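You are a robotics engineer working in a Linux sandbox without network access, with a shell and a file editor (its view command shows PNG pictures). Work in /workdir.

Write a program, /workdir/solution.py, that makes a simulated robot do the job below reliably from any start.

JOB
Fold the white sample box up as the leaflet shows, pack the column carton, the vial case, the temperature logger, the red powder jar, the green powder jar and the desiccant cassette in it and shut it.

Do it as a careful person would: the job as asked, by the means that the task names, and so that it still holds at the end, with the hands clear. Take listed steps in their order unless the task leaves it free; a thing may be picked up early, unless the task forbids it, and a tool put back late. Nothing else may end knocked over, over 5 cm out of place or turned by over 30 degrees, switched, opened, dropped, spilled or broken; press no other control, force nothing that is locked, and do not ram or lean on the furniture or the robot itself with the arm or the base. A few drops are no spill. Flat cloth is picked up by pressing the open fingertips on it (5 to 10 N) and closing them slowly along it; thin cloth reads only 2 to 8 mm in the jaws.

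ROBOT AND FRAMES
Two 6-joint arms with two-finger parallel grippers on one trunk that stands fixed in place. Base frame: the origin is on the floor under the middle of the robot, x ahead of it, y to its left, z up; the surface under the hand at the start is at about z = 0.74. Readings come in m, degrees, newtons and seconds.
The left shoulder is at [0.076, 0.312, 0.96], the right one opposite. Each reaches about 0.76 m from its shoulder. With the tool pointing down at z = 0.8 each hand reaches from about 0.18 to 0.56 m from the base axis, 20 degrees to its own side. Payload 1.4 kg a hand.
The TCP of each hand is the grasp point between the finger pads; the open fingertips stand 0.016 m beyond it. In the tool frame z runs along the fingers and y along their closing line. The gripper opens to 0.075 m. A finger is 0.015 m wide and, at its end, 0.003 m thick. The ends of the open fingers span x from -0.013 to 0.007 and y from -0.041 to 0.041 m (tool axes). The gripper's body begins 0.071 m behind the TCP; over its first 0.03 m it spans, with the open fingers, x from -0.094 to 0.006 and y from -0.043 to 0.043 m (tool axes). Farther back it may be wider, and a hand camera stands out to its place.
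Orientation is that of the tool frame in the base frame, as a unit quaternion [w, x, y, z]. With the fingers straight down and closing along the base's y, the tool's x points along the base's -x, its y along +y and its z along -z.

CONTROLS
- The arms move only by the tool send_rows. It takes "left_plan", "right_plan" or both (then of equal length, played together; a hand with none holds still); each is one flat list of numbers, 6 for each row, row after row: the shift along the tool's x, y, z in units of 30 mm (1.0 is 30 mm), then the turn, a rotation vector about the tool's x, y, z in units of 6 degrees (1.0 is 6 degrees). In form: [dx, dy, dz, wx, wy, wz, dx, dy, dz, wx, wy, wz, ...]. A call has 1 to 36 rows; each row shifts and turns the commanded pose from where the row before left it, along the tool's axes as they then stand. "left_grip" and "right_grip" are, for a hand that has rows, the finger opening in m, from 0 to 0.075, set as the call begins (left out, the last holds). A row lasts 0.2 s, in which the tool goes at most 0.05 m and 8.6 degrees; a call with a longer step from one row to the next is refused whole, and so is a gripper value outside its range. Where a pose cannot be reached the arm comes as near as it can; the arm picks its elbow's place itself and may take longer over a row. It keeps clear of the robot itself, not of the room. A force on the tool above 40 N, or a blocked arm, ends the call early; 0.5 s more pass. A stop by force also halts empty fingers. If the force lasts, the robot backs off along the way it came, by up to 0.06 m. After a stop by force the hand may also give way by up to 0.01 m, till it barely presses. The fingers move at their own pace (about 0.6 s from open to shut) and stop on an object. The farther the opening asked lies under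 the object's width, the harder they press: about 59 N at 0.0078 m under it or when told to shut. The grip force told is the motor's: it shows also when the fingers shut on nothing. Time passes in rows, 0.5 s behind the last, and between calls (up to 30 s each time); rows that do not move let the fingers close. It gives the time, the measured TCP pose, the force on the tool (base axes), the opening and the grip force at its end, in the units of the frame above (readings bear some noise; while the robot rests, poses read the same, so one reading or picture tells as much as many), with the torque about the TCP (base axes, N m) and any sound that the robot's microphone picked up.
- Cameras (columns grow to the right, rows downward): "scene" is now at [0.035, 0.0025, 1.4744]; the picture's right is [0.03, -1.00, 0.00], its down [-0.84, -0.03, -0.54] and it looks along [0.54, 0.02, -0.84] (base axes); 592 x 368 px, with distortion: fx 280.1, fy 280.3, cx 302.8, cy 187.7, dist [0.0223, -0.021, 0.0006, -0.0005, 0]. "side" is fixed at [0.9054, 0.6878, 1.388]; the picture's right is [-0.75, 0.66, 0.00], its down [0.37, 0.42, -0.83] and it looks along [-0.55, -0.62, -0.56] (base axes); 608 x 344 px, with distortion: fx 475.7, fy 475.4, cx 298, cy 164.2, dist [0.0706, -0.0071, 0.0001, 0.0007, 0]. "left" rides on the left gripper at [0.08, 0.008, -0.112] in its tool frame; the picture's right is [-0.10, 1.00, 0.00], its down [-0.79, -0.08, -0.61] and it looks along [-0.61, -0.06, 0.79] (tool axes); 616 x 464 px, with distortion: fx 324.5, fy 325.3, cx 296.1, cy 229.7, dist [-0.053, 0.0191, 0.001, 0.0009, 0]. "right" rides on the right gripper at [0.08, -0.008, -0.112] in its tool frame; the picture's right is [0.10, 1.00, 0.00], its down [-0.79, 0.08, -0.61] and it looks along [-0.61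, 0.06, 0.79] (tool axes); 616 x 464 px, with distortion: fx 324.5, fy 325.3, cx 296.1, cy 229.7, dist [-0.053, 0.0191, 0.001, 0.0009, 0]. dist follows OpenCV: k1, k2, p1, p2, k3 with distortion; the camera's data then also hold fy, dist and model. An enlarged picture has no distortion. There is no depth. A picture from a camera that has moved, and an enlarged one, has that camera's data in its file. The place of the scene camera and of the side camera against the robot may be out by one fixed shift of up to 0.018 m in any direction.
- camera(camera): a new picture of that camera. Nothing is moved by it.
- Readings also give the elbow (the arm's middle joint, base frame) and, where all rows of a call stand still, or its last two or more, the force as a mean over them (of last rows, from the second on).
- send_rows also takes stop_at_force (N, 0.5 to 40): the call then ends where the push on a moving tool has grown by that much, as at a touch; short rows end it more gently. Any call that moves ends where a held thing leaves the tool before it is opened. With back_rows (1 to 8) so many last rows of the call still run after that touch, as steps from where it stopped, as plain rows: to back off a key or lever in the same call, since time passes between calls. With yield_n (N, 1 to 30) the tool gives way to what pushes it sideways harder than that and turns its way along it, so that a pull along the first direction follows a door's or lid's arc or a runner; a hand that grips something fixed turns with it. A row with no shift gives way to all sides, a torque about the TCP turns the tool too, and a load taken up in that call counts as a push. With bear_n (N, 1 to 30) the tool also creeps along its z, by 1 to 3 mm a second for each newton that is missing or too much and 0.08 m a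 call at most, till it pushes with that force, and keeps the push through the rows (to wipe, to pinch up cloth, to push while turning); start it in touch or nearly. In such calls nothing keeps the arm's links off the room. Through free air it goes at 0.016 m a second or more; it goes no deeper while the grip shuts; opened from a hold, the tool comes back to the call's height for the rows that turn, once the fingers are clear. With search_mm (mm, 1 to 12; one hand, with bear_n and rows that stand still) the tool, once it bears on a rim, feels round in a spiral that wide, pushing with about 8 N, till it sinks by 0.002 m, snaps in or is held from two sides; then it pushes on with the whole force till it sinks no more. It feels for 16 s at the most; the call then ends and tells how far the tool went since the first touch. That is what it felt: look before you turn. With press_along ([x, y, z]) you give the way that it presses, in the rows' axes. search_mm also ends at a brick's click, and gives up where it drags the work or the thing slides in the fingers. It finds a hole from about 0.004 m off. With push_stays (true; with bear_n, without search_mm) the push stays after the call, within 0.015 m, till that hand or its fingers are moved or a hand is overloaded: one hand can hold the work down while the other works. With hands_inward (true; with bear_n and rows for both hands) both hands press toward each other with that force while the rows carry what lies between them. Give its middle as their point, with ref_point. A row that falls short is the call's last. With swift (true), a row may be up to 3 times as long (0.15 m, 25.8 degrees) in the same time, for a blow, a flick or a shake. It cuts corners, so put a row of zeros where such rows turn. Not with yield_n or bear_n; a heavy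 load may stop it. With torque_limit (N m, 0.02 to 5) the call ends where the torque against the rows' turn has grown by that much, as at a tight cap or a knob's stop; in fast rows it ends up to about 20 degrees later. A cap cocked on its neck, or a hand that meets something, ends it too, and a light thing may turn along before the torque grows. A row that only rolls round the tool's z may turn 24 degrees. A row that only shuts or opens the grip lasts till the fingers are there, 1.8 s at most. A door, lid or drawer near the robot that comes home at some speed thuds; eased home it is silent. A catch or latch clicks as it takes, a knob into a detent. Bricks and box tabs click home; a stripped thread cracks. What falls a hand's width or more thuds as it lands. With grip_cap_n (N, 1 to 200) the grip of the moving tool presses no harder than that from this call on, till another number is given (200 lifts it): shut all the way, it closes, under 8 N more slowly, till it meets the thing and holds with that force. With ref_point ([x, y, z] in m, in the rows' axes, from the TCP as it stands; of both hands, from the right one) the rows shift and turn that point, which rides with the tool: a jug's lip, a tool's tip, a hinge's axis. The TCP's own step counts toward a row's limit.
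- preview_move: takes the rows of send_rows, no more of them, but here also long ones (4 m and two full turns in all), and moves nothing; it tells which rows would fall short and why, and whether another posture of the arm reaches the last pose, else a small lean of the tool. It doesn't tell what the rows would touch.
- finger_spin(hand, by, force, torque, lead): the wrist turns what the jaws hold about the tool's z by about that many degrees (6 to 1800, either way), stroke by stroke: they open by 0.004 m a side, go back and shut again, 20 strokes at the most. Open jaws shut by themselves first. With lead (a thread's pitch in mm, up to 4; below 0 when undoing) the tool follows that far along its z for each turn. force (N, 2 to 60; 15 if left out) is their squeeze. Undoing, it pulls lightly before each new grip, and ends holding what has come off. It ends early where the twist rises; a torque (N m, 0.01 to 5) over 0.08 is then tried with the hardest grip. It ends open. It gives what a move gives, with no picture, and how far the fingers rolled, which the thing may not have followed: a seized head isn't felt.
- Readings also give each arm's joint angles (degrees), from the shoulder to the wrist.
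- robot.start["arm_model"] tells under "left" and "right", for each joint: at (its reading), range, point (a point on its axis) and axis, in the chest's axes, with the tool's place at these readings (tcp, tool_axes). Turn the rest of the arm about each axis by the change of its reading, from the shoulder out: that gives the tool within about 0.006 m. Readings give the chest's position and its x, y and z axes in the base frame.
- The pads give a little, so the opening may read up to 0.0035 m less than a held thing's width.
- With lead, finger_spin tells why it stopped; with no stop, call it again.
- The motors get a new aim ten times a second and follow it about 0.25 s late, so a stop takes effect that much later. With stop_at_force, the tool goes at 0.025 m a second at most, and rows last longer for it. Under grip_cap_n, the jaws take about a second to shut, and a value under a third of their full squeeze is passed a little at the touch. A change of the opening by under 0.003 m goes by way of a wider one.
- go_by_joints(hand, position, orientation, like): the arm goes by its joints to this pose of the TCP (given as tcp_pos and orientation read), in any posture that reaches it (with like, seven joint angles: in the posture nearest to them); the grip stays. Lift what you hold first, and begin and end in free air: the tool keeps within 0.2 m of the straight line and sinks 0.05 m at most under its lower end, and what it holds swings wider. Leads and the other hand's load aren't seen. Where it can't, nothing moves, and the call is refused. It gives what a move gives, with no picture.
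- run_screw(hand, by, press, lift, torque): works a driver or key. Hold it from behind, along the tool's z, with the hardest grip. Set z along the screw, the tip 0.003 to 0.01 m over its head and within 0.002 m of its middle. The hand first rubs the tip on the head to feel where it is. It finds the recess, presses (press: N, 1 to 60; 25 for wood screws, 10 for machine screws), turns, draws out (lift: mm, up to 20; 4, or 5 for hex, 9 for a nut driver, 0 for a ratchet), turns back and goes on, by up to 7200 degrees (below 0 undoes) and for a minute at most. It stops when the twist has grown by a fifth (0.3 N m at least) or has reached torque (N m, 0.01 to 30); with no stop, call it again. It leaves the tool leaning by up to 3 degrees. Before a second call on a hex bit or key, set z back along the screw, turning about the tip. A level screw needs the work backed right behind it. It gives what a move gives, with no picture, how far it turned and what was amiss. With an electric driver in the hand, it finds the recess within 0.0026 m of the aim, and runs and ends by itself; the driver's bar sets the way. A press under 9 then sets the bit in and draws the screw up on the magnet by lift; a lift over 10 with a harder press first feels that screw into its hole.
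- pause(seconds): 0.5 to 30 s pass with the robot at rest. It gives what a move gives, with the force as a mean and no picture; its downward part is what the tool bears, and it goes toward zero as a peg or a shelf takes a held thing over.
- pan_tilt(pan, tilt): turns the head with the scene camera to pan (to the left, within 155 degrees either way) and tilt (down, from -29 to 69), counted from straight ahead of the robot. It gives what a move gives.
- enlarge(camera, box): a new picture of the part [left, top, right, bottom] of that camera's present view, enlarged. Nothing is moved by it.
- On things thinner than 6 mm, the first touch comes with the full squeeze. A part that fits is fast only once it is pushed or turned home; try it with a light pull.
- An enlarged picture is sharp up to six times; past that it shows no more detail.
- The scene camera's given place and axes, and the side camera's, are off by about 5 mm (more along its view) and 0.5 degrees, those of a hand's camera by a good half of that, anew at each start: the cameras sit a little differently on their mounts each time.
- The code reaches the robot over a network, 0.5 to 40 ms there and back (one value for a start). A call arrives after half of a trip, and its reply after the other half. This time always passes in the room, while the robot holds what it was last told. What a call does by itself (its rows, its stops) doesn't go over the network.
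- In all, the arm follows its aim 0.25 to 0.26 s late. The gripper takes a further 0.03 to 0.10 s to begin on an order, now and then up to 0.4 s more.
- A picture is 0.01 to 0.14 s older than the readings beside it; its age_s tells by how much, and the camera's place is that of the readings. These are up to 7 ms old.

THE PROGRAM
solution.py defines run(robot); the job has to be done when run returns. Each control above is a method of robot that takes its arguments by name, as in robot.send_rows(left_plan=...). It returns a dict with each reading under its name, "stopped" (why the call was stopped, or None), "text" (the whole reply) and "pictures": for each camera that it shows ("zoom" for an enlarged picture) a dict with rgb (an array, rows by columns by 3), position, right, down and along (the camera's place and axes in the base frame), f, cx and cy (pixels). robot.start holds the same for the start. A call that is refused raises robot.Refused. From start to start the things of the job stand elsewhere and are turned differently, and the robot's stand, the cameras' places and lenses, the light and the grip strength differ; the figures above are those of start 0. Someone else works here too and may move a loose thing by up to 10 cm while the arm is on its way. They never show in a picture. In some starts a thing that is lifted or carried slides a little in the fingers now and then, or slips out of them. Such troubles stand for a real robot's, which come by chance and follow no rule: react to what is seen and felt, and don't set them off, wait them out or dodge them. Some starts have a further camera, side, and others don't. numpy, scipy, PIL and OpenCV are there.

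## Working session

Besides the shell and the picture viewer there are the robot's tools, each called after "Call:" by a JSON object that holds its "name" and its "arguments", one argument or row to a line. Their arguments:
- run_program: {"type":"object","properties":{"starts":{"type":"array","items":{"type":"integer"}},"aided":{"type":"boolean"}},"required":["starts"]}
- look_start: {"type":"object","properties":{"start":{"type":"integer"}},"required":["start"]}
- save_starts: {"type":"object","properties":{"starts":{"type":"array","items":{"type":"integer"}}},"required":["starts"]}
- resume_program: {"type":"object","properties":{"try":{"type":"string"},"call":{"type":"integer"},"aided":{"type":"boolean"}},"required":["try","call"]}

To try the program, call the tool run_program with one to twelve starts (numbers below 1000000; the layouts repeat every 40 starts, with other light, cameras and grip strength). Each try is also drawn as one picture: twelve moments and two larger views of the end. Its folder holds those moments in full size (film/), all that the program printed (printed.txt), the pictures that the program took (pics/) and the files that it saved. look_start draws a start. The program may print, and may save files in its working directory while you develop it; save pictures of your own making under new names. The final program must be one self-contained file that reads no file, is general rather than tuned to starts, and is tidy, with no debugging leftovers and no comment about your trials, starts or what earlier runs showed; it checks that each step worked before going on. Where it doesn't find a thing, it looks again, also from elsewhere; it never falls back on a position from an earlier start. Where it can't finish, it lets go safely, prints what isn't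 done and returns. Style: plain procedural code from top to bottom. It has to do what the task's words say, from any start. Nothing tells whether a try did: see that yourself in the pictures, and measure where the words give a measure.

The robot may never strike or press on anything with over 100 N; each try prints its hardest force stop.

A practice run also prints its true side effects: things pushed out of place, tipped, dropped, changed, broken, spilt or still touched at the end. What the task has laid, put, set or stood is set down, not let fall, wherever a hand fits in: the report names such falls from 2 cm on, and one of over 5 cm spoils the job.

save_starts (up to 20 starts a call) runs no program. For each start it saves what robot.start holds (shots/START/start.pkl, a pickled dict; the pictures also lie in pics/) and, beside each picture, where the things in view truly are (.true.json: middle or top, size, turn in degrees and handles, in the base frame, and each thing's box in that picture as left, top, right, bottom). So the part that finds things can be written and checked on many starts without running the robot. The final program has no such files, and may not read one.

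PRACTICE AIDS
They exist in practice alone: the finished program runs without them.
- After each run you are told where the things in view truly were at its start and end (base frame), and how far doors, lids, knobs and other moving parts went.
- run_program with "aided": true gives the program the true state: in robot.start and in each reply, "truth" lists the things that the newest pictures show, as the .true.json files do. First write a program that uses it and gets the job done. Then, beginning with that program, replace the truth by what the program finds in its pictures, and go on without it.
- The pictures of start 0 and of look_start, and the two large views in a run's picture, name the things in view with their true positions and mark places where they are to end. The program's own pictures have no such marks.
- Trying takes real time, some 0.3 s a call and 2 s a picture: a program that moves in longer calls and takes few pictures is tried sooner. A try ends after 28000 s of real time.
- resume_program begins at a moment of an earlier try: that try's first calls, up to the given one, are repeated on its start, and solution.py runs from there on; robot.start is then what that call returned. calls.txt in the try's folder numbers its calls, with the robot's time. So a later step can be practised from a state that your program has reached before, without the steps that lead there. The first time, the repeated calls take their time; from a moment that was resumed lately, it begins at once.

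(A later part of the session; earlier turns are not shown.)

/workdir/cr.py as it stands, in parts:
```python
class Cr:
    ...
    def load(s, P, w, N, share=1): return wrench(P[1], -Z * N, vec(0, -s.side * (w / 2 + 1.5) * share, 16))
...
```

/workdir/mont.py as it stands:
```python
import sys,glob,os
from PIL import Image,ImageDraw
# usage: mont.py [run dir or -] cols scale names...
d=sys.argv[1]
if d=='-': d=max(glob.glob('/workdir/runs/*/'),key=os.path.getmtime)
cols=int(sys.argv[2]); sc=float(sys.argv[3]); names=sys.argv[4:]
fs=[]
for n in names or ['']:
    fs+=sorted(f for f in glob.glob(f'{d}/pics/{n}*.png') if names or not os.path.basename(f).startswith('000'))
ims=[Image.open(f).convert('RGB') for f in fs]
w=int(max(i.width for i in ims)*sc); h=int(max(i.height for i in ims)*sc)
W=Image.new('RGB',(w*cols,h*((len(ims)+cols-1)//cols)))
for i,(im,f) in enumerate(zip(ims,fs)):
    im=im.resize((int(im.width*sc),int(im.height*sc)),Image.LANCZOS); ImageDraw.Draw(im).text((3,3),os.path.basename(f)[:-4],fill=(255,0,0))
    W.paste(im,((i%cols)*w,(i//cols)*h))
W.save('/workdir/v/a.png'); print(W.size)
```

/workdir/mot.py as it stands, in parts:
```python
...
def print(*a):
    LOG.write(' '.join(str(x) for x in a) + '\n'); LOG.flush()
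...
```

```bash
cd /workdir && ls runs/002_start0/pics runs/003_start0/pics runs/021_start17/film | head -60; cat runs/021_start17/log.txt | cut -c1-200
```

```text
runs/002_start0/pics:
000_left.json
000_left.png
000_right.json
000_right.png
000_scene.json
000_scene.png
000_side.json
000_side.png
002_scene.json
002_scene.png
003_zoom.json
003_zoom.png
004_zoom.json
004_zoom.png
005_zoom.json
005_zoom.png
006_zoom.json
006_zoom.png
007_zoom.json
007_zoom.png
008_zoom.json
008_zoom.png
009_zoom.json
009_zoom.png
010_zoom.json
010_zoom.png
011_zoom.json
011_zoom.png

runs/003_start0/pics:
000_left.json
000_left.png
000_right.json
000_right.png
000_scene.json
000_scene.png
000_side.json
000_side.png
002_zoom.json
002_zoom.png
004_zoom.json
004_zoom.png
008_zoom.json
008_zoom.png
009_right.json
009_right.png

runs/021_start17/film:
00_65s.png
01_78s.png
02_94s.png
03_106s.png
04_119s.png
05_134s.png
06_155s.png
07_175s.png
08_198s.png
09_221s.png
10_252s.png
#37 dragged r F [-0.5  0.8 -6.9] o 74.8 g 0 |  box [ 415. -177.   -5.]
#38 off r F [ 0.2 -0.   2.6] o 75.0 g 0 |  box [ 415. -177.   -5.]
-- A nS [36, 18]
#41 press d -0 roll -1 r F [ -1.5   1.1 -26.9] o 61.1 g 0 |  box [ 415. -177.   -5.]
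#42 shut d -2 roll -2 r F [ -1.7   1.3 -26.9] o 50.5 g 13 |  box [ 413. -177.   -5.]
#43 rolled d -1 roll 39 r F [ -1.6   2.  -19.8] o 19.6 g 0 | nS=8 box [ 413. -177.   -5.]
#44 ease d -8 roll 39 r F [0.9 0.9 2.7] o 0.0 g 2 | nS=8 box [ 412. -176.   -5.]
#45 out d -1 roll 0 r F [-0.1  0.6  2. ] o 75.0 g 0 | nS=8 box [ 412. -176.   -5.]
-- A nS [36, 18]
#47 press d -1 roll -1 r F [ -1.    0.6 -28.6] o 60.9 g 0 | nS=8 box [ 412. -176.   -5.]
#48 shut d -3 roll -2 r F [ -1.4   0.8 -28.4] o 49.3 g 10 | nS=8 box [ 410. -176.   -5.]
#49 rolled d 2 roll 40 r F [ -0.9   1.4 -20.8] o 43.9 g 10 | nS=53 box [ 411. -176.   -5.]
  #50 STOP stopped in row 6 (right hand): the held thing left the tool; the commanded pose is now the measured one
#50 ease d -7 roll 41 r F [0. 0. 0.] o 31.3 g 0 | nS=24 box [ 413. -176.   -5.]
#51 out d 1 roll 0 r F [ 0.3  0.4 -0.2] o 75.0 g 0 | nS=24 box [ 414. -176.   -5.]
-- B nS [39, 24]
#53 press d 23 roll -1 r F [ -1.1   1.1 -24.7] o 74.8 g 0 | nS=24 box [ 414. -176.   -5.]
#54 shut d 22 roll -2 r F [ -1.1   1.2 -25.5] o 67.6 g 7 | nS=24 box [ 413. -176.   -5.]
#55 roll d 22 roll 11 r F [ -2.    0.9 -22. ] o 62.5 g 7 | nS=42 box [ 413. -176.   -5.]
#56 roll d 18 roll 23 r F [ -1.3   0.7 -20.3] o 53.2 g 6 | nS=58 box [ 414. -176.   -5.]
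#57 roll d 11 roll 36 r F [ -0.3   0.6 -19.2] o 40.9 g 6 | nS=62 box [ 421. -177.   -5.]
#58 stay d 10 roll 35 r F [ -0.9   0.4 -19.1] o 40.9 g 6 | nS=62 box [ 421. -177.   -5.]
#59 stay d 10 roll 35 r F [ -1.    0.3 -18.8] o 40.9 g 6 | nS=61 box [ 421. -177.   -5.]
#60 ease d 11 roll 35 r F [-0.8 -0.4 -3.1] o 33.1 g 6 | nS=66 box [ 427. -178.   -5.]
#61 out d 11 roll 0 r F [-0.1  0.4  1.4] o 75.0 g 0 | nS=32 box [ 429. -178.   -5.]
-- B nS [42, 21]
#63 press d 25 roll -1 r F [ -0.6   0.2 -28.6] o 74.8 g 0 | nS=32 box [ 429. -178.   -5.]
#64 shut d 20 roll -2 r F [ -0.6  -0.1 -29.6] o 62.7 g 8 | nS=37 box [ 426. -178.   -5.]
#65 roll d 23 roll 9 r F [ -2.4   1.  -21.6] o 52.5 g 3 | nS=64 box [ 426. -178.   -5.]
#66 roll d 22 roll 21 r F [ -2.    1.4 -19.8] o 22.6 g 5 | nS=110 box [ 426. -178.   -5.]
#67 roll d 11 roll 36 r F [  0.5   0.6 -19.6] o 2.5 g 17 | nS=127 box [ 430. -178.   -5.]
#68 stay d 10 roll 35 r F [  0.1   0.4 -19.9] o 2.5 g 18 | nS=127 box [ 430. -178.   -5.]
#69 stay d 10 roll 35 r F [  0.2   0.4 -19.6] o 2.5 g 18 | nS=126 box [ 430. -178.   -5.]
#70 ease d 8 roll 36 r F [-0.1 -0.5 -1.4] o 2.5 g 17 | nS=125 box [ 431. -178.   -5.]
#71 out d 11 roll 0 r F [0.  0.5 0.9] o 75.0 g 0 | nS=71 box [ 433. -179.   -6.]
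-- C nS [48, 16]
#73 press d 50 roll -1 r F [ -0.6   0.5 -22.5] o 74.8 g 0 | nS=71 box [ 433. -179.   -6.]
  #74 STOP stopped in row 1 (right hand): the force on the tool passed its limit at 40 N (the readings are from after the stop); the commanded pose is now the measured one
#74 over d 52 roll -3 r F [0. 0. 0.] o 68.5 g 0 | nS=71 box [ 432. -179.   -6.]
#75 over d 47 roll 36 r F [  0.2   0.4 -16. ] o 46.9 g 0 | nS=112 box [ 432. -179.   -6.]
#76 over d 46 roll 37 r F [  0.5  -0.3 -18.1] o 32.5 g 0 | nS=129 box [ 432. -179.   -6.]
  #77 STOP stopped in row 2 (right hand): the force on the tool passed its limit at 40 N (the readings are from after the stop); the commanded pose is now the measured one
#77 over d 15 roll 43 r F [0. 0. 0.] o 16.6 g 2 | nS=110 nFE=-1 nBE=-1 box [ 437. -183.   -6.]
#78 ease d 22 roll 42 r F [-2.2  0.1 -2.8] o 17.8 g 1 | nS=121 nFE=-1 nBE=-1 box [ 439. -183.   -6.]
#79 out d 26 roll -4 r F [-9.6 -0.8 25.9] o 75.0 g 0 | nS=74 nFE=-1 nBE=-1 box [ 439. -183.   -6.]
CHECKPOINT nS call 79 t 170.4 nS=74 nFE=-1 nBE=-1 box [ 439. -183.   -6.]
-- A fS [23, 48]
#82 press d -17 roll 2 r F [  3.    0.3 -25. ] o 61.1 g 0 | nS=74 nFE~-1 nBE~-1 box [ 509. -195.  -12.]
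#83 shut d -20 roll -0 r F [  4.3  -0.  -27.6] o 39.1 g 7 | nS=73 nFE~-1 nBE~-1 box [ 509. -195.  -12.]
  #84 STOP stopped in row 14 (right hand): the force on the tool passed its limit at 40 N (the readings are from after the stop); the commanded pose is now the measured one
#84 rolled d -24 roll 32 r F [0. 0. 0.] o 0.0 g 0 | nS=73 nFE~-1 nBE=-1 box [ 516. -196.  -12.]
#85 ease d -25 roll 32 r F [ 1.9 -0.9 -1.7] o 0.0 g 0 | nS=73 nFE~-1 nBE=-1 box [ 517. -196.  -13.]
#86 out d 1 roll -0 r F [ 1.1  0.1 -1.7] o 74.5 g 0 | nS=73 nFE~-1 nBE=-1 box [ 517. -197.  -13.]
-- A fS [0, 49]
#88 press d 74 roll -5 r F [  4.   -0.2 -27.3] o 59.8 g 0 | nS=73 nFE~-1 nBE=-1 box [ 517. -197.  -13.]
  #89 STOP stopped in row 1 (right hand): the arm was blocked (hand on something outside); the commanded pose is now the measured one
#89 shut d 73 roll -5 r F [0. 0. 0.] o 50.1 g 0 | nS=73 nFE~-1 nBE=-1 box [ 517. -197.  -13.]
#90 rolled d 65 roll 39 r F [ -1.3   2.5 -17.4] o 0.0 g 0 | nS=73 nFE~-1 nBE=-1 box [ 518. -196.  -13.]
#91 ease d 58 roll 42 r F [-1.7  2.1 -1.6] o 1.1 g 0 | nS=73 nFE~-1 nBE=-1 box [ 521. -192.  -13.]
#92 out d 83 roll 0 r F [-2.4 -0.8  5.7] o 74.5 g 0 | nS=73 nFE~-1 nBE=-1 box [ 521. -186.  -13.]
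-- A fS [0, 50]
#94 press d 61 roll -1 r F [  4.1   0.6 -28. ] o 60.0 g 0 | nS=73 nFE~-1 nBE~-1 box [ 522. -186.  -13.]
#95 shut d 55 roll -1 r F [  4.1   0.6 -28.4] o 52.5 g 8 | nS=73 nFE~-1 nBE~-1 box [ 522. -186.  -13.]
  #96 STOP stopped in row 18 (right hand): the force on the tool passed its limit at 40 N (the readings are from after the stop); the commanded pose is now the measured one
#96 rolled d 53 roll 35 r F [0. 0. 0.] o 0.0 g 0 | nS=73 nFE~-1 nBE=-1 box [ 526. -186.  -12.]
#97 ease d 53 roll 35 r F [ 0.5  1.7 -0.4] o 0.0 g 0 | nS=73 nFE~-1 nBE=-1 box [ 528. -181.  -12.]
#98 out d 91 roll -2 r F [ 0.  -0.2  4.3] o 75.0 g 0 | nS=73 nFE~-1 nBE=-1 box [ 528. -176.  -12.]
-- A fS [0, 50]
  #100 STOP stopped in row 27 (right hand): the arm was blocked (hand on something outside); the commanded pose is now the measured one
#100 press d 86 roll -3 r F [0. 0. 0.] o 61.1 g 0 | nS=73 nFE~-1 nBE=-1 box [ 528. -177.  -12.]
#101 shut d 43 roll -1 r F [-1.  -0.2 -0.1] o 0.0 g 32 | nS=73 nFE~-1 nBE~-1 box [ 518. -175.  -12.]
#102 rolled d 56 roll 39 r F [  4.6   3.  -24.9] o 0.0 g 32 | nS=73 nFE~-1 nBE=-1 box [ 519. -175.  -12.]
#103 ease d 45 roll 42 r F [-1.4  1.8 -2.9] o 0.0 g 32 | nS=73 nFE~-1 nBE=-1 box [ 525. -166.  -11.]
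#104 out d 90 roll -0 r F [-1.3 -0.5  3.8] o 74.5 g 0 | nS=73 nFE~-1 nBE=-1 box [ 525. -163.  -10.]
-- A fS [0, 50]
  #106 STOP stopped in row 25 (right hand): the arm was blocked (hand on something outside); the commanded pose is now the measured one
#106 press d 70 roll -1 r F [0. 0. 0.] o 60.6 g 0 | nS=73 nFE~-1 nBE=-1 box [ 528. -164.  -10.]
#107 shut d 31 roll 0 r F [-0.  -0.2 -1.1] o 0.0 g 29 | nS=73 nFE~-1 nBE=-1 box [ 527. -164.  -10.]
#108 rolled d 50 roll 39 r F [  7.1   2.3 -27.5] o 0.0 g 29 | nS=73 nFE~-1 nBE=-1 box [ 528. -163.  -10.]
#109 ease d 41 roll 42 r F [-0.9  2.3 -3.3] o 0.0 g 28 | nS=73 nFE~-1 nBE=-1 box [ 529. -163.  -10.]
#110 out d 91 roll -1 r F [-1.4 -0.1  4.7] o 75.0 g 0 | nS=73 nFE~-1 nBE=-1 box [ 528. -163.  -10.]
CHECKPOINT fS call 110 t 273.1 nS=73 nFE~-1 nBE=-1 box [ 528. -163.  -10.]
```

View /workdir/runs/021_start17/film.png

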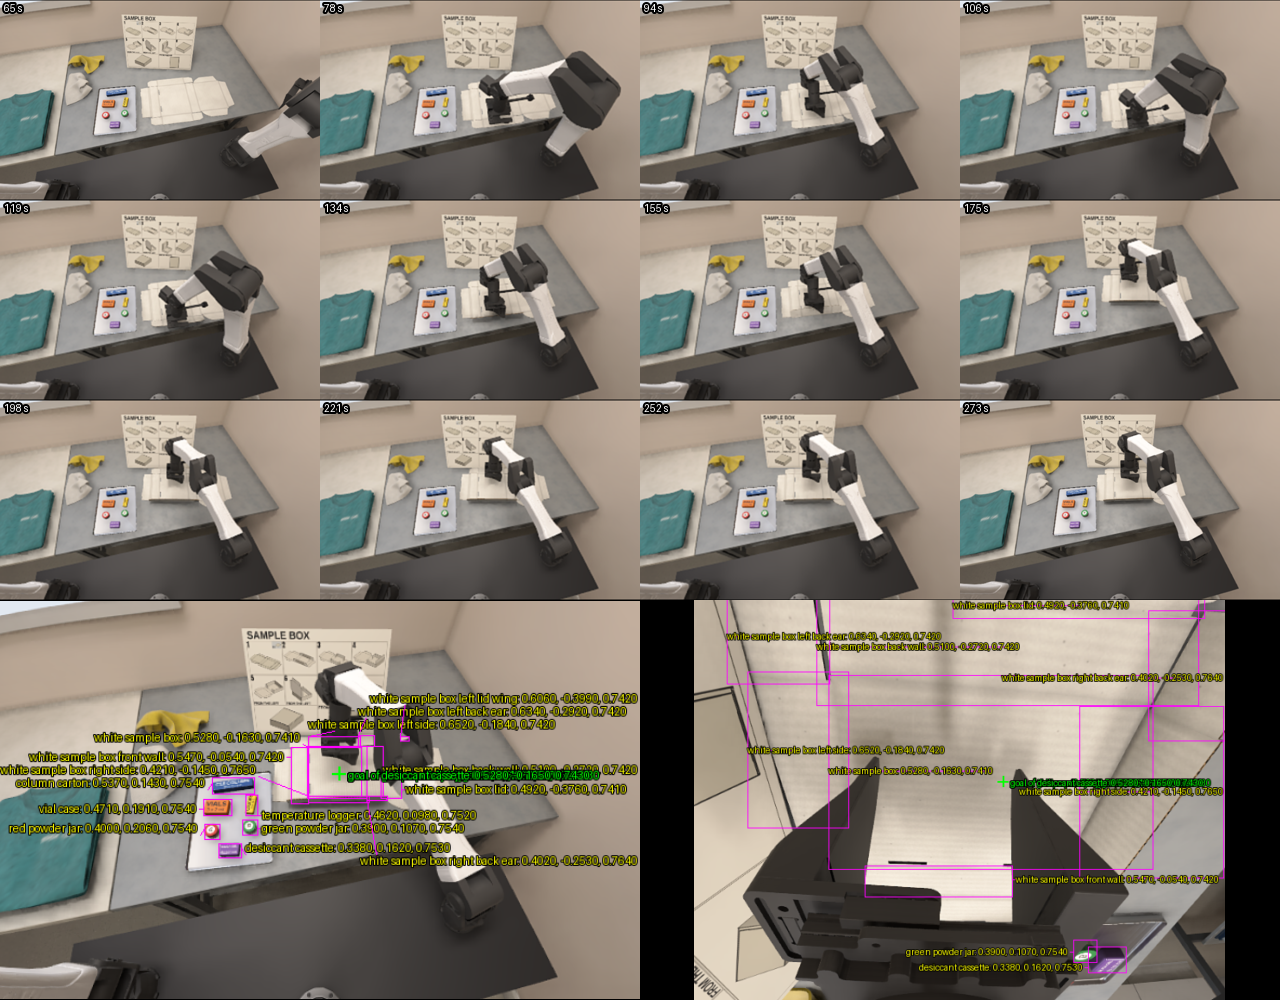

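```bash
cd /workdir && python3 mont.py runs/002_start0 2 1.0 003 004 005 006 007 008
```

```text
(1184, 1119)
```

View /workdir/v/a.png

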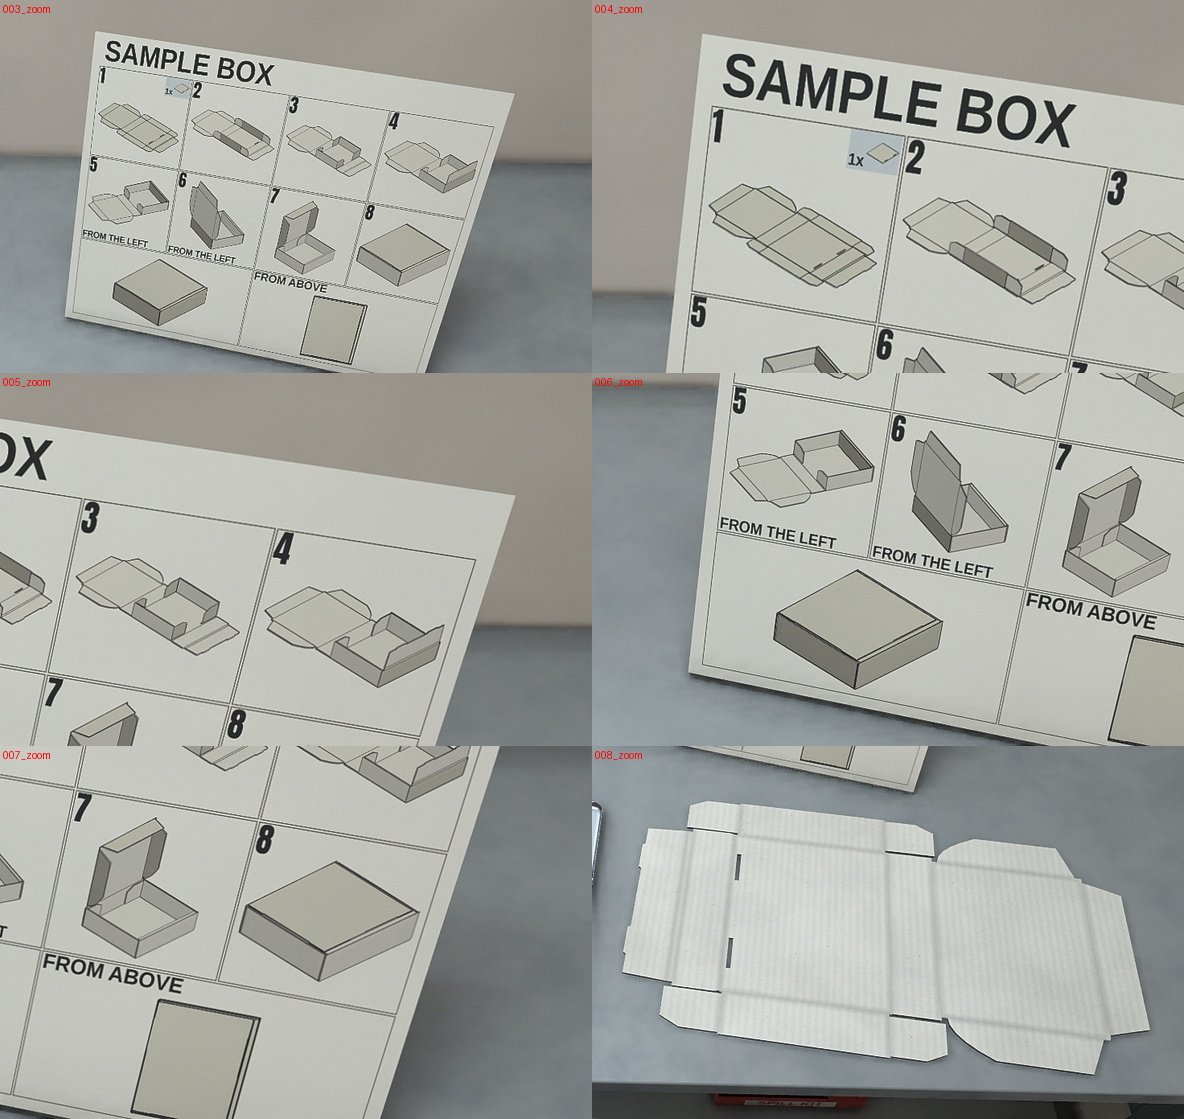

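```bash
cd /workdir && for r in 014 017 018 019; do echo == $r; cat runs/${r}_start17/log.txt | cut -c1-170 | head -48; done
```

```text
== 014
-- 20 10 3
#36 above r tip [-120.7  -21.     3.5] lag [0.3 2.2 1. ] [ 0.6 -0.2 -0.4] F [ 0.4 -0.5  1. ] o 75.0 g 0 |  box [ 433. -177.   -5.]
#37 down r tip [-119.8  -21.9    1.8] lag [ 0.9 -0.9  8.4] [-0.3 -0.4 -0.2] F [-1.5 -1.2  9. ] o 75.0 g 0 |  box [ 433. -177.   -5.]
#38 shut r tip [-121.9  -21.8    1. ] lag [-1.  -0.9  7.6] [-0.2  0.2 -0.4] F [-2.9 -0.1  9. ] o 56.3 g 6 |  box [ 431. -176.   -5.]
#39 press r tip [-123.8  -19.9   -1.1] lag [26.9  7.8 24.6] [-0.3 -6.   0.3] F [ 0.3  0.  23.2] o 56.3 g 5 |  box [ 431. -176.   -5.]
#40 shut r tip [-124.   -20.1   -1.2] lag [26.7  7.6 24.5] [-0.4 -6.   0.1] F [-0.8  0.3 22.4] o 55.4 g 7 |  box [ 431. -176.   -5.]
#42 th 4 r tip [-121.   -21.9    0.3] lag [20.4 -0.2 22.9] [-2.5 -5.6 -0.2] F [-2.9  1.4 22.7] o 55.4 g 8 | nS=3 box [ 431. -176.   -5.]
#43 th 8 r tip [-120.2  -21.8    2. ] lag [14.9 -2.7 24. ] [-2.9 -4.2 -0.4] F [-4.   0.6 20.4] o 55.2 g 7 | nS=7 box [ 431. -176.   -5.]
#44 th 12 r tip [-119.4  -22.     4. ] lag [ 9.  -5.3 25.9] [-3.2 -2.5 -0.5] F [-3.6 -0.4 21.1] o 54.9 g 10 | nS=11 box [ 431. -176.   -5.]
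#45 th 18 r tip [-118.2  -22.     6.4] lag [-0.4 -8.8 29.3] [-3.7 -0.5 -0.8] F [-3.8 -0.  20.3] o 54.4 g 8 | nS=17 box [ 431. -176.   -5.]
#46 th 25 r tip [-109.3  -20.7    6. ] lag [ -4.1 -11.   31.9] [-4.3  1.  -0.8] F [-0.2 -1.1 18.4] o 34.3 g 0 | nS=2 box [ 430. -176.   -4.]
#47 th 35 r tip [-98.3 -20.1   3.1] lag [-10.2 -14.2  36.6] [-5.1  3.  -1. ] F [-0.1 -1.2 16.2] o 9.0 g 0 | nS=2 box [ 428. -175.   -4.]
  #49 STOP stopped in row 2 (right hand): the force on the tool passed its limit at 40 N (the readings are from after the stop); the commanded pose is now the measured on
-- 25 20 3
  #50 STOP stopped in row 12 (right hand): the force on the tool passed its limit at 40 N (the readings are from after the stop); the commanded pose is now the measured o
#50 above r tip [-117.1  -18.9    3.5] lag [0. 0. 0.] [0. 0. 0.] F [-0.   0.5  1.6] o 74.7 g 0 | nS=2 box [ 436. -178.   -5.]
#51 down r tip [-117.2  -18.7    2.3] lag [5.5 2.1 8.5] [ 0.3 -1.3  0.3] F [-1.5 -1.   8.2] o 74.7 g 0 | nS=2 box [ 436. -178.   -5.]
#52 shut r tip [-119.8  -19.6    1. ] lag [3.1 1.3 7.2] [-0.1 -0.7  0.1] F [-1.3  0.7  8.1] o 43.9 g 6 | nS=2 box [ 433. -176.   -4.]
#53 press r tip [-123.4  -19.8   -3. ] lag [34.4  7.7 27.6] [-0.9 -7.6  0.4] F [-1.4 -0.4 28.6] o 43.9 g 6 | nS=2 box [ 433. -176.   -4.]
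#54 shut r tip [-122.9  -19.7   -3.1] lag [34.8  7.8 27.5] [-0.9 -7.7  0.4] F [-2.   0.8 29. ] o 43.2 g 18 | nS=2 box [ 433. -176.   -4.]
#56 th 4 r tip [-127.7  -17.7   -0.3] lag [24.5  3.5 27.1] [-2.3 -6.5 -0.1] F [-4.2  1.2 27. ] o 43.2 g 17 | nS=6 box [ 433. -176.   -4.]
#57 th 8 r tip [-126.8  -18.     1.6] lag [14.9 -0.8 29.3] [-2.9 -4.5 -0.3] F [-4.5  1.  26.7] o 43.2 g 17 | nS=10 box [ 433. -176.   -4.]
#58 th 12 r tip [-125.6  -17.9    3.7] lag [ 5.3 -4.4 32.7] [-3.5 -2.  -0.7] F [-5.1  1.3 29.1] o 43.2 g 17 | nS=14 box [ 433. -176.   -4.]
#59 th 18 r tip [-123.8  -18.2    6.4] lag [-9.2 -9.7 39.3] [-5.   2.  -1.2] F [-4.1  1.4 28.4] o 43.0 g 17 | nS=21 box [ 433. -176.   -4.]
#60 th 25 r tip [-121.5  -18.3    9.3] lag [-25.3 -14.4  49.9] [-6.3  6.  -2. ] F [-1.   0.6 28.8] o 43.0 g 17 | nS=29 box [ 433. -176.   -4.]
#61 th 35 r tip [-117.8  -18.5   12.1] lag [-43.8 -19.   68.9] [-8.4 11.4 -2.7] F [-2.9  0.9 28.5] o 43.0 g 17 | nS=40 box [ 433. -176.   -4.]
CHECKPOINT b call 62 t 111.2 nS=40 box [ 433. -176.   -4.]
== 017
== 018
-- bite nS 0.0 d 20 margins [43, 25]
#37 press r tip [-87.  -21.7  -2. ] lag [40.7  8.9 28.5] [-0.9 -9.4  0.3] F [ -0.9   0.7 -30.1] o 74.8 g 0 |  box [ 433. -177.   -5.]
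#38 shut r tip [-87.1 -20.4  -1.5] lag [45.3 10.1 28.4] [ -0.9 -10.5   0.4] F [ -1.2   0.8 -30. ] o 65.0 g 15 |  box [ 432. -177.   -5.]
#39 roll 5 w 65 r tip [-85.4 -21.3  -0.9] lag [38.3  3.6 30.1] [-2.6 -9.3  0.2] F [ -2.7   0.8 -29.7] o 64.5 g 15 | nS=9 box [ 432. -177.   -5.]
#40 roll 12 w 64 r tip [-84.3 -21.4  -0.6] lag [23.  -2.8 34.5] [-3.4 -5.9 -0.2] F [ -2.8   1.  -26.7] o 63.8 g 13 | nS=18 box [ 432. -177.   -5.]
#41 roll 18 w 63 r tip [-85.6 -20.5  -0.1] lag [10.4 -7.3 39.9] [-4.3 -2.1 -0.3] F [ -2.7   1.3 -25.7] o 51.7 g 0 | nS=7 box [ 431. -176.   -5.]
#42 roll 25 w 51 r tip [-87.7 -19.    0. ] lag [ -0.3 -10.7  45.1] [-4.9  0.8 -0.5] F [ -2.1   1.5 -23.6] o 16.2 g 0 | nS=7 box [ 429. -175.   -4.]
#43 roll 32 w 16 r tip [-85.9 -20.3  -1.3] lag [-27.9 -16.1  62.2] [-6.3  8.1 -1.7] F [ -0.1   1.3 -24.4] o 0.0 g 17 | nS=7 box [ 427. -174.   -4.]
#44 ease r tip [-87.8 -20.9   3.6] lag [-7.4 -3.2 16.2] [-1.4  2.2 -0.5] F [-0.   0.1 -6.3] o 0.0 g 17 | nS=7 box [ 427. -174.   -4.]
#45 open r tip [-99.4 -20.3  11. ] lag [-2.8 -1.7  4.5] [-0.1  1.1 -0.3] F [-0.1  0.1 -2.2] o 21.9 g 0 | nS=7 box [ 427. -174.   -4.]
#46 out r tip [-67.2 -19.9  65.3] lag [-3.9  0.6 -5.7] [-0.3  1.2 -0.5] F [ 1.2 -0.1  2. ] o 74.7 g 0 | nS=7 box [ 435. -177.   -5.]
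CHECKPOINT b0 call 46 t 93.7 nS=7 box [ 435. -177.   -5.]
-- bite nS 7.1 d 21 margins [44, 25]
#48 press r tip [-87.2 -21.6  -3.6] lag [46.9 12.1 27.9] [  0.1 -10.7   0.2] F [ -1.8   0.8 -28. ] o 74.5 g 0 | nS=7 box [ 435. -177.   -5.]
#49 shut r tip [-90.4 -21.1  -2.8] lag [48.2 12.4 28.6] [  0.1 -11.    0.5] F [ -1.8   0.9 -28.6] o 65.8 g 14 | nS=7 box [ 432. -177.   -5.]
#50 roll 5 w 65 r tip [-86.5 -21.2  -1. ] lag [36.7  3.4 30.9] [-2.1 -8.9  0.5] F [ -2.7   1.  -28.4] o 65.1 g 15 | nS=17 box [ 432. -177.   -5.]
#51 roll 12 w 64 r tip [-85.  -21.2  -0.6] lag [22.2 -2.5 35.5] [-3.3 -5.1  0.1] F [ -2.7   1.1 -27.5] o 64.0 g 16 | nS=27 box [ 432. -177.   -5.]
#52 roll 18 w 63 r tip [-92.4 -21.3  -0. ] lag [ 2.3 -8.  41.8] [-4.1 -0.2 -0.7] F [ -2.1   1.1 -25.3] o 54.8 g 8 | nS=35 box [ 432. -177.   -5.]
#53 roll 25 w 53 r tip [-101.6  -22.3    0.2] lag [-23.3 -13.5  51.7] [-5.4  6.9 -1.7] F [ -0.8   0.9 -24.6] o 44.2 g 15 | nS=40 box [ 433. -177.   -5.]
#54 roll 32 w 43 r tip [-100.4  -22.9   -0.5] lag [-42.9 -17.6  65.7] [-6.9 11.5 -2.3] F [  0.9   0.8 -22.9] o 44.2 g 16 | nS=47 box [ 433. -177.   -5.]
#55 ease r tip [-121.7  -22.9   20.9] lag [-8.7 -2.8 19.9] [-1.6  3.  -0.6] F [-0.6 -0.2 -7.7] o 37.0 g 12 | nS=50 box [ 433. -177.   -5.]
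#56 open r tip [-128.5  -22.2   23.3] lag [-0.3 -0.5  2.4] [ 0.   1.2 -0.3] F [-1.  -0.1 -3.3] o 58.8 g 0 | nS=22 box [ 431. -177.   -4.]
#57 out r tip [-95.1 -23.   75.8] lag [-3.7 -0.3 -6.8] [ 0.1  0.8 -0.1] F [1.7 0.2 3.6] o 74.8 g 0 | nS=22 box [ 432. -178.   -4.]
CHECKPOINT b1 call 57 t 118.7 nS=22 box [ 432. -178.   -4.]
-- bite nS 22.5 d 24 margins [43, 24]
#59 press r tip [-83.5 -21.2  -2.7] lag [48.7 11.6 28.6] [ -0.1 -10.8   0.2] F [ -1.6   1.  -28.7] o 74.7 g 0 | nS=22 box [ 432. -178.   -4.]
#60 shut r tip [-85.4 -21.4  -2.5] lag [51.4 11.5 28.6] [ -0.3 -11.2   0.2] F [ -1.8   1.3 -28.5] o 65.5 g 15 | nS=22 box [ 430. -178.   -4.]
#61 roll 5 w 64 r tip [-82.7 -21.   -1.2] lag [38.2  2.8 30.7] [-2.5 -8.5  0.7] F [ -2.5   1.1 -29.4] o 63.8 g 15 | nS=34 box [ 430. -178.   -4.]
#62 roll 12 w 62 r tip [-83.8 -21.8  -1. ] lag [21.4 -3.9 34.9] [-3.4 -4.8  0.1] F [ -2.6   1.2 -26.8] o 60.1 g 9 | nS=44 box [ 430. -178.   -4.]
#63 roll 18 w 58 r tip [-87.  -21.5   0. ] lag [ 2.5 -8.8 42.6] [-4.5  0.1 -0.6] F [ -2.1   1.1 -26.5] o 52.6 g 8 | nS=54 box [ 430. -178.   -4.]
#64 roll 25 w 50 r tip [-98.7 -21.7   0.3] lag [-24.1 -13.4  51.8] [-5.3  6.7 -1.7] F [ -0.6   0.8 -24.1] o 40.6 g 14 | nS=57 box [ 432. -178.   -5.]
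#65 roll 32 w 38 r tip [-97.3 -22.3  -0.5] lag [-43.8 -17.4  66.2] [-6.6 12.2 -2.2] F [  0.6   0.7 -23.9] o 40.4 g 15 | nS=65 box [ 432. -178.   -5.]
#66 ease r tip [-115.4  -22.4   18.2] lag [-7.5 -2.9 18.5] [-1.4  2.7 -0.5] F [-0.8 -0.1 -7.4] o 37.2 g 14 | nS=67 box [ 432. -178.   -5.]
#67 open r tip [-124.6  -21.5   23.7] lag [-1.  -0.9  3.7] [-0.3  1.1 -0.5] F [-0.8 -0.  -3.1] o 59.5 g 0 | nS=34 box [ 432. -179.   -4.]
#68 out r tip [-90.6 -21.6  77.1] lag [-4.2  1.  -4. ] [-0.2  0.7 -0.4] F [ 1.6 -0.1  2.7] o 74.5 g 0 | nS=34 box [ 433. -179.   -4.]
CHECKPOINT b2 call 68 t 142.7 nS=34 box [ 433. -179.   -4.]
-- bite nS 34.1 d 28 margins [44, 24]
#70 press r tip [-79.2 -21.4  -2. ] lag [44.1  9.1 29.5] [-0.7 -9.9  0.1] F [ -1.    0.9 -29.1] o 74.4 g 0 | nS=34 box [ 433. -179.   -4.]
#71 shut r tip [-87.9 -20.2  -1.9] lag [59.3 10.1 29.1] [ -0.8 -13.2   0.6] F [ -2.5   1.8 -26.6] o 25.3 g 13 | nS=82 F=1 box [ 429. -178.   -4.]
#72 roll 5 w 26 r tip [-85.6 -18.1  -0.2] lag [52.5 -1.5 23.1] [ -2.9 -12.4   0.4] F [ -4.5   3.5 -19.7] o 24.8 g 14 | nS=87 F=1 box [ 429. -178.   -4.]
#73 roll 12 w 26 r tip [-83.2 -18.9  -0.6] lag [41.3 -4.5 31. ] [-3.8 -9.8 -0.3] F [ -3.1   2.8 -25.3] o 24.4 g 15 | nS=94 F=1 box [ 429. -178.   -4.]
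#74 roll 18 w 26 r tip [-82.6 -17.9  -1. ] lag [26.2 -8.5 37.3] [-4.8 -6.1 -0.7] F [ -2.7   2.4 -26.7] o 23.4 g 14 | nS=102 F=1 box [ 429. -178.   -4.]
#75 roll 25 w 25 r tip [-81.6 -18.4  -0.7] lag [ 12.3 -13.2  46.6] [-5.4 -2.3 -1.3] F [ -2.6   2.6 -27.3] o 21.1 g 12 | nS=115 F=1 box [ 429. -178.   -4.]
  #76 STOP stopped in row 8 (right hand): the force on the tool passed its limit at 40 N (the readings are from after the stop); the commanded pose is now the measured on
#76 roll 32 w 23 r tip [-98.3 -22.2   6.7] lag [0. 0. 0.] [0. 0. 0.] F [0. 0. 0.] o 6.3 g 2 | nS=108 box [ 433. -180.   -4.]
#77 ease r tip [-98.2 -21.    5.1] lag [-1.3 -1.5  6.4] [-0.5  0.5 -0.2] F [-0.2  0.1 -3.3] o 6.1 g 1 | nS=108 box [ 435. -180.   -5.]
#78 open r tip [-109.6  -20.3   11.3] lag [ 3.1  0.5 -3.4] [0.5 0.1 0.2] F [-0.3  0.2  0.2] o 28.2 g 0 | nS=80 box [ 435. -180.   -5.]
#79 out r tip [-86.6 -19.7  69.3] lag [ -2.7   1.  -12.5] [0.9 0.2 0. ] F [1.2 0.1 7.9] o 74.7 g 0 | nS=62 box [ 442. -184.   -5.]
== 019
#70 press r tip [-78.  -20.2  -0.6] lag [40.4 10.8 26.4] [-0.  -9.1  0.1] F [ -0.6   0.3 -26.1] o 74.5 g 0 | nS=34 box [ 433. -179.   -4.]
#71 shut r tip [-77.2 -20.4   0. ] lag [29.7  7.3 28.3] [-0.8 -6.9  0.3] F [  0.8  -0.2 -25.7] o 40.5 g 4 | nS=71 box [ 432. -179.   -4.]
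#72 dwell r tip [-77.2 -20.4   0. ] lag [29.7  7.3 28.3] [-0.8 -6.9  0.3] F [  0.8  -0.2 -25.7] o 40.5 g 4 | nS=85 box [ 432. -179.   -4.]
#73 ease r tip [-85.1 -19.8   2.4] lag [18.   3.1 10.2] [-0.1 -3.9  0.1] F [-0.9  0.6 -7.3] o 19.9 g 7 | nS=86 box [ 432. -179.   -4.]
#74 open r tip [-80.2 -19.9   2.8] lag [12.3  1.3  7.9] [-0.2 -2.4  0.2] F [-0.5  0.8 -6. ] o 75.0 g 0 | nS=49 box [ 439. -181.   -5.]
#75 out r tip [-76.1 -20.3  76.7] lag [-1.8 -2.4 -5. ] [-0.5  0.4 -0.3] F [-0.7  0.4  3.8] o 75.0 g 0 | nS=49 box [ 439. -181.   -5.]
#77 press r tip [-69.8 -21.1  -0.7] lag [42.9  9.3 28.5] [-0.1 -9.2  0.4] F [ -1.    1.1 -24.3] o 74.8 g 0 | nS=49 box [ 439. -181.   -5.]
#78 shut r tip [-69.7 -21.6  -0.5] lag [37.3  7.2 29.4] [-1.2 -8.4  0.5] F [  0.    0.2 -25.3] o 37.6 g 2 | nS=82 box [ 439. -181.   -5.]
#79 roll r tip [-74.8 -21.7   1.2] lag [12.8 -3.1 30.9] [-2.3 -2.3 -0.1] F [ -0.6   0.9 -20.7] o 25.6 g 6 | nS=102 box [ 439. -181.   -5.]
#80 roll r tip [-81.8 -21.4   1.4] lag [-8.  -7.8 35.9] [-3.1  2.3 -0.6] F [ -0.2   0.7 -17.7] o 15.9 g 4 | nS=112 box [ 440. -181.   -5.]
#81 roll r tip [-89.1 -21.3   1.4] lag [-26.8 -11.1  42.6] [-4.2  7.4 -1.6] F [  1.    0.7 -15.3] o 2.5 g 18 | nS=123 box [ 444. -181.   -5.]
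#82 ease r tip [-90.3 -19.7   3.7] lag [-11.9  -4.7  20.9] [-1.6  4.  -0.7] F [ 0.2  0.2 -9.4] o 2.5 g 18 | nS=121 box [ 444. -181.   -5.]
#83 open r tip [-91.9 -19.8   4.2] lag [-5.1 -4.4 14. ] [-1.2  2.4 -1.2] F [-1.1  0.4 -8.1] o 74.2 g 0 | nS=66 box [ 445. -181.   -5.]
#84 out r tip [-89.5 -20.9  77.7] lag [ 0.5 -0.1 -1.2] [ 0.1  0.4 -0.2] F [-0.1  0.3  1.4] o 74.5 g 0 | nS=66 box [ 445. -181.   -5.]
CHECKPOINT c call 84 t 203.2 nS=66 box [ 445. -181.   -5.]
#86 press r tip [-55.  -18.7  -0.6] lag [40.3 12.6 29. ] [ 0.5 -9.   0.3] F [ -0.3  -0.2 -23.4] o 74.5 g 0 | nS=66 box [ 445. -181.   -5.]
#87 shut r tip [-55.5 -18.7  -0.2] lag [39.3 10.1 29.2] [-0.2 -9.1  0.4] F [ -0.5  -0.2 -22.6] o 48.8 g 13 | nS=89 box [ 444. -181.   -5.]
#88 roll r tip [-54.3 -18.8   0.3] lag [15.8  0.4 33.8] [-2.1 -3.8 -0.1] F [ -0.8   0.1 -21. ] o 45.0 g 9 | nS=113 box [ 444. -181.   -5.]
#89 roll r tip [-67.8 -19.    1.3] lag [-7.5 -4.9 39.7] [-2.3  2.3 -0.8] F [ -0.1   0.3 -18.2] o 24.4 g 3 | nS=134 nFE=-1 nBE=-1 box [ 444. -181.   -5.]
#90 roll r tip [-91.3 -20.6   3.7] lag [-48.4 -10.   52.5] [-4.6 12.3 -2.1] F [  4.2  -0.2 -14.4] o 2.5 g 26 | nS=129 nFE=-1 nBE=-1 box [ 444. -181.   -5.]
#91 roll r tip [-79.2 -18.1   2.6] lag [-49.9  -6.7  62.2] [-4.8 13.8 -2.7] F [  3.9  -0.8 -16.5] o 2.5 g 26 | nS=134 nFE=-1 nBE=-1 box [ 455. -180.   -5.]
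#92 roll r tip [-79.  -18.    3.2] lag [-55.8  -9.2  55.7] [-5.  15.2 -2.4] F [  5.3  -0.3 -15. ] o 2.5 g 26 | nS=133 nFE=-1 nBE=-1 box [ 455. -180.   -5.]
#93 roll r tip [-78.7 -17.9   3.2] lag [-55.7  -9.2  55.8] [-5.1 15.2 -2.5] F [  5.2  -0.3 -15.2] o 2.4 g 26 | nS=133 nFE=-1 nBE=-1 box [ 455. -180.   -5.]
#94 roll r tip [-78.6 -18.    3.1] lag [-55.4  -9.3  55.7] [-5.  15.1 -2.3] F [  5.2  -0.3 -15.1] o 2.5 g 26 | nS=133 nFE=-1 nBE=-1 box [ 455. -180.   -5.]
#96 ease r tip [-83.1 -16.3   6.6] lag [-14.6  -1.3  24.8] [-1.1  4.2 -1.3] F [ 0.7 -0.6 -9.7] o 2.4 g 26 | nS=122 nFE=-1 nBE=-1 box [ 455. -180.   -5.]
#97 open r tip [-80.5 -15.8   4.2] lag [-5.3  1.1 14.6] [-0.2  2.  -1.1] F [-0.4 -0.7 -7.5] o 74.5 g 0 | nS=78 nFE=-1 nBE=-1 box [ 455. -181.   -5.]
#98 out r tip [-78.6 -21.1  77.5] lag [ 0.7 -0.5 -1.6] [0.2 0.4 0.1] F [-0.3  0.4  2.1] o 75.0 g 0 | nS=78 nFE=-1 nBE=-1 box [ 455. -181.   -5.]
CHECKPOINT d call 98 t 229.7 nS=78 nFE=-1 nBE=-1 box [ 455. -181.   -5.]
```

```bash
cd /workdir && python3 - <<'E'
import json,glob,numpy as np
for s in range(20):
    T={}
    for f in glob.glob(f'shots/{s}/pics/*.true.json'):
        d=json.load(open(f))
        for t in (d if isinstance(d,list) else d.get('things',d)): T[t['name']]=t
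    b=T.get('white sample box'); t=T.get('steel sample tray')
    others=[k for k in T if 'white sample' not in k and k not in ('column carton','vial case','temperature logger','red powder jar','green powder jar','desiccant cassette','steel sample tray')]
    print(s, b and (b['centre'][:2], round(b['yaw']%360-180)), t and (t['centre'][:2], t['yaw']), len(glob.glob(f'shots/{s}/pics/*side.png')), others)
E
```

```text
0 ([0.489, -0.189], -7) None 1 []
1 ([0.371, -0.174], -16) ([0.404, 0.154], -85.0) 1 []
2 ([0.322, -0.243], -16) ([0.338, 0.103], -92.0) 1 []
3 ([0.431, -0.24], 2) ([0.426, 0.102], -85.0) 1 []
4 ([0.511, -0.155], 8) ([0.475, 0.162], -84.0) 1 []
5 ([0.461, -0.167], 1) None 1 ['folded teal scrub top']
6 ([0.487, -0.218], 5) ([0.481, 0.098], -89.0) 1 []
7 ([0.436, -0.177], 11) ([0.454, 0.161], -87.0) 1 []
8 ([0.464, -0.075], 21) ([0.425, 0.25], -85.0) 1 []
9 ([0.343, -0.204], 2) ([0.358, 0.106], -85.0) 1 []
10 ([0.456, -0.221], -10) None 1 ['folded teal scrub top']
11 ([0.356, -0.125], 11) ([0.328, 0.206], -97.0) 1 []
12 ([0.387, -0.058], -33) ([0.381, 0.262], -87.0) 1 []
13 ([0.339, -0.26], -19) None 1 ['folded teal scrub top']
14 ([0.446, -0.108], -1) ([0.451, 0.206], -93.0) 1 []
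15 ([0.47, -0.282], 17) None 1 ['folded teal scrub top']
16 ([0.394, -0.183], -10) ([0.374, 0.169], -89.0) 1 []
17 ([0.433, -0.177], -5) ([0.437, 0.152], -96.0) 1 []
18 ([0.445, -0.143], 14) ([0.425, 0.198], -87.0) 1 []
19 ([0.435, -0.107], -13) ([0.419, 0.212], -90.0) 1 []
```

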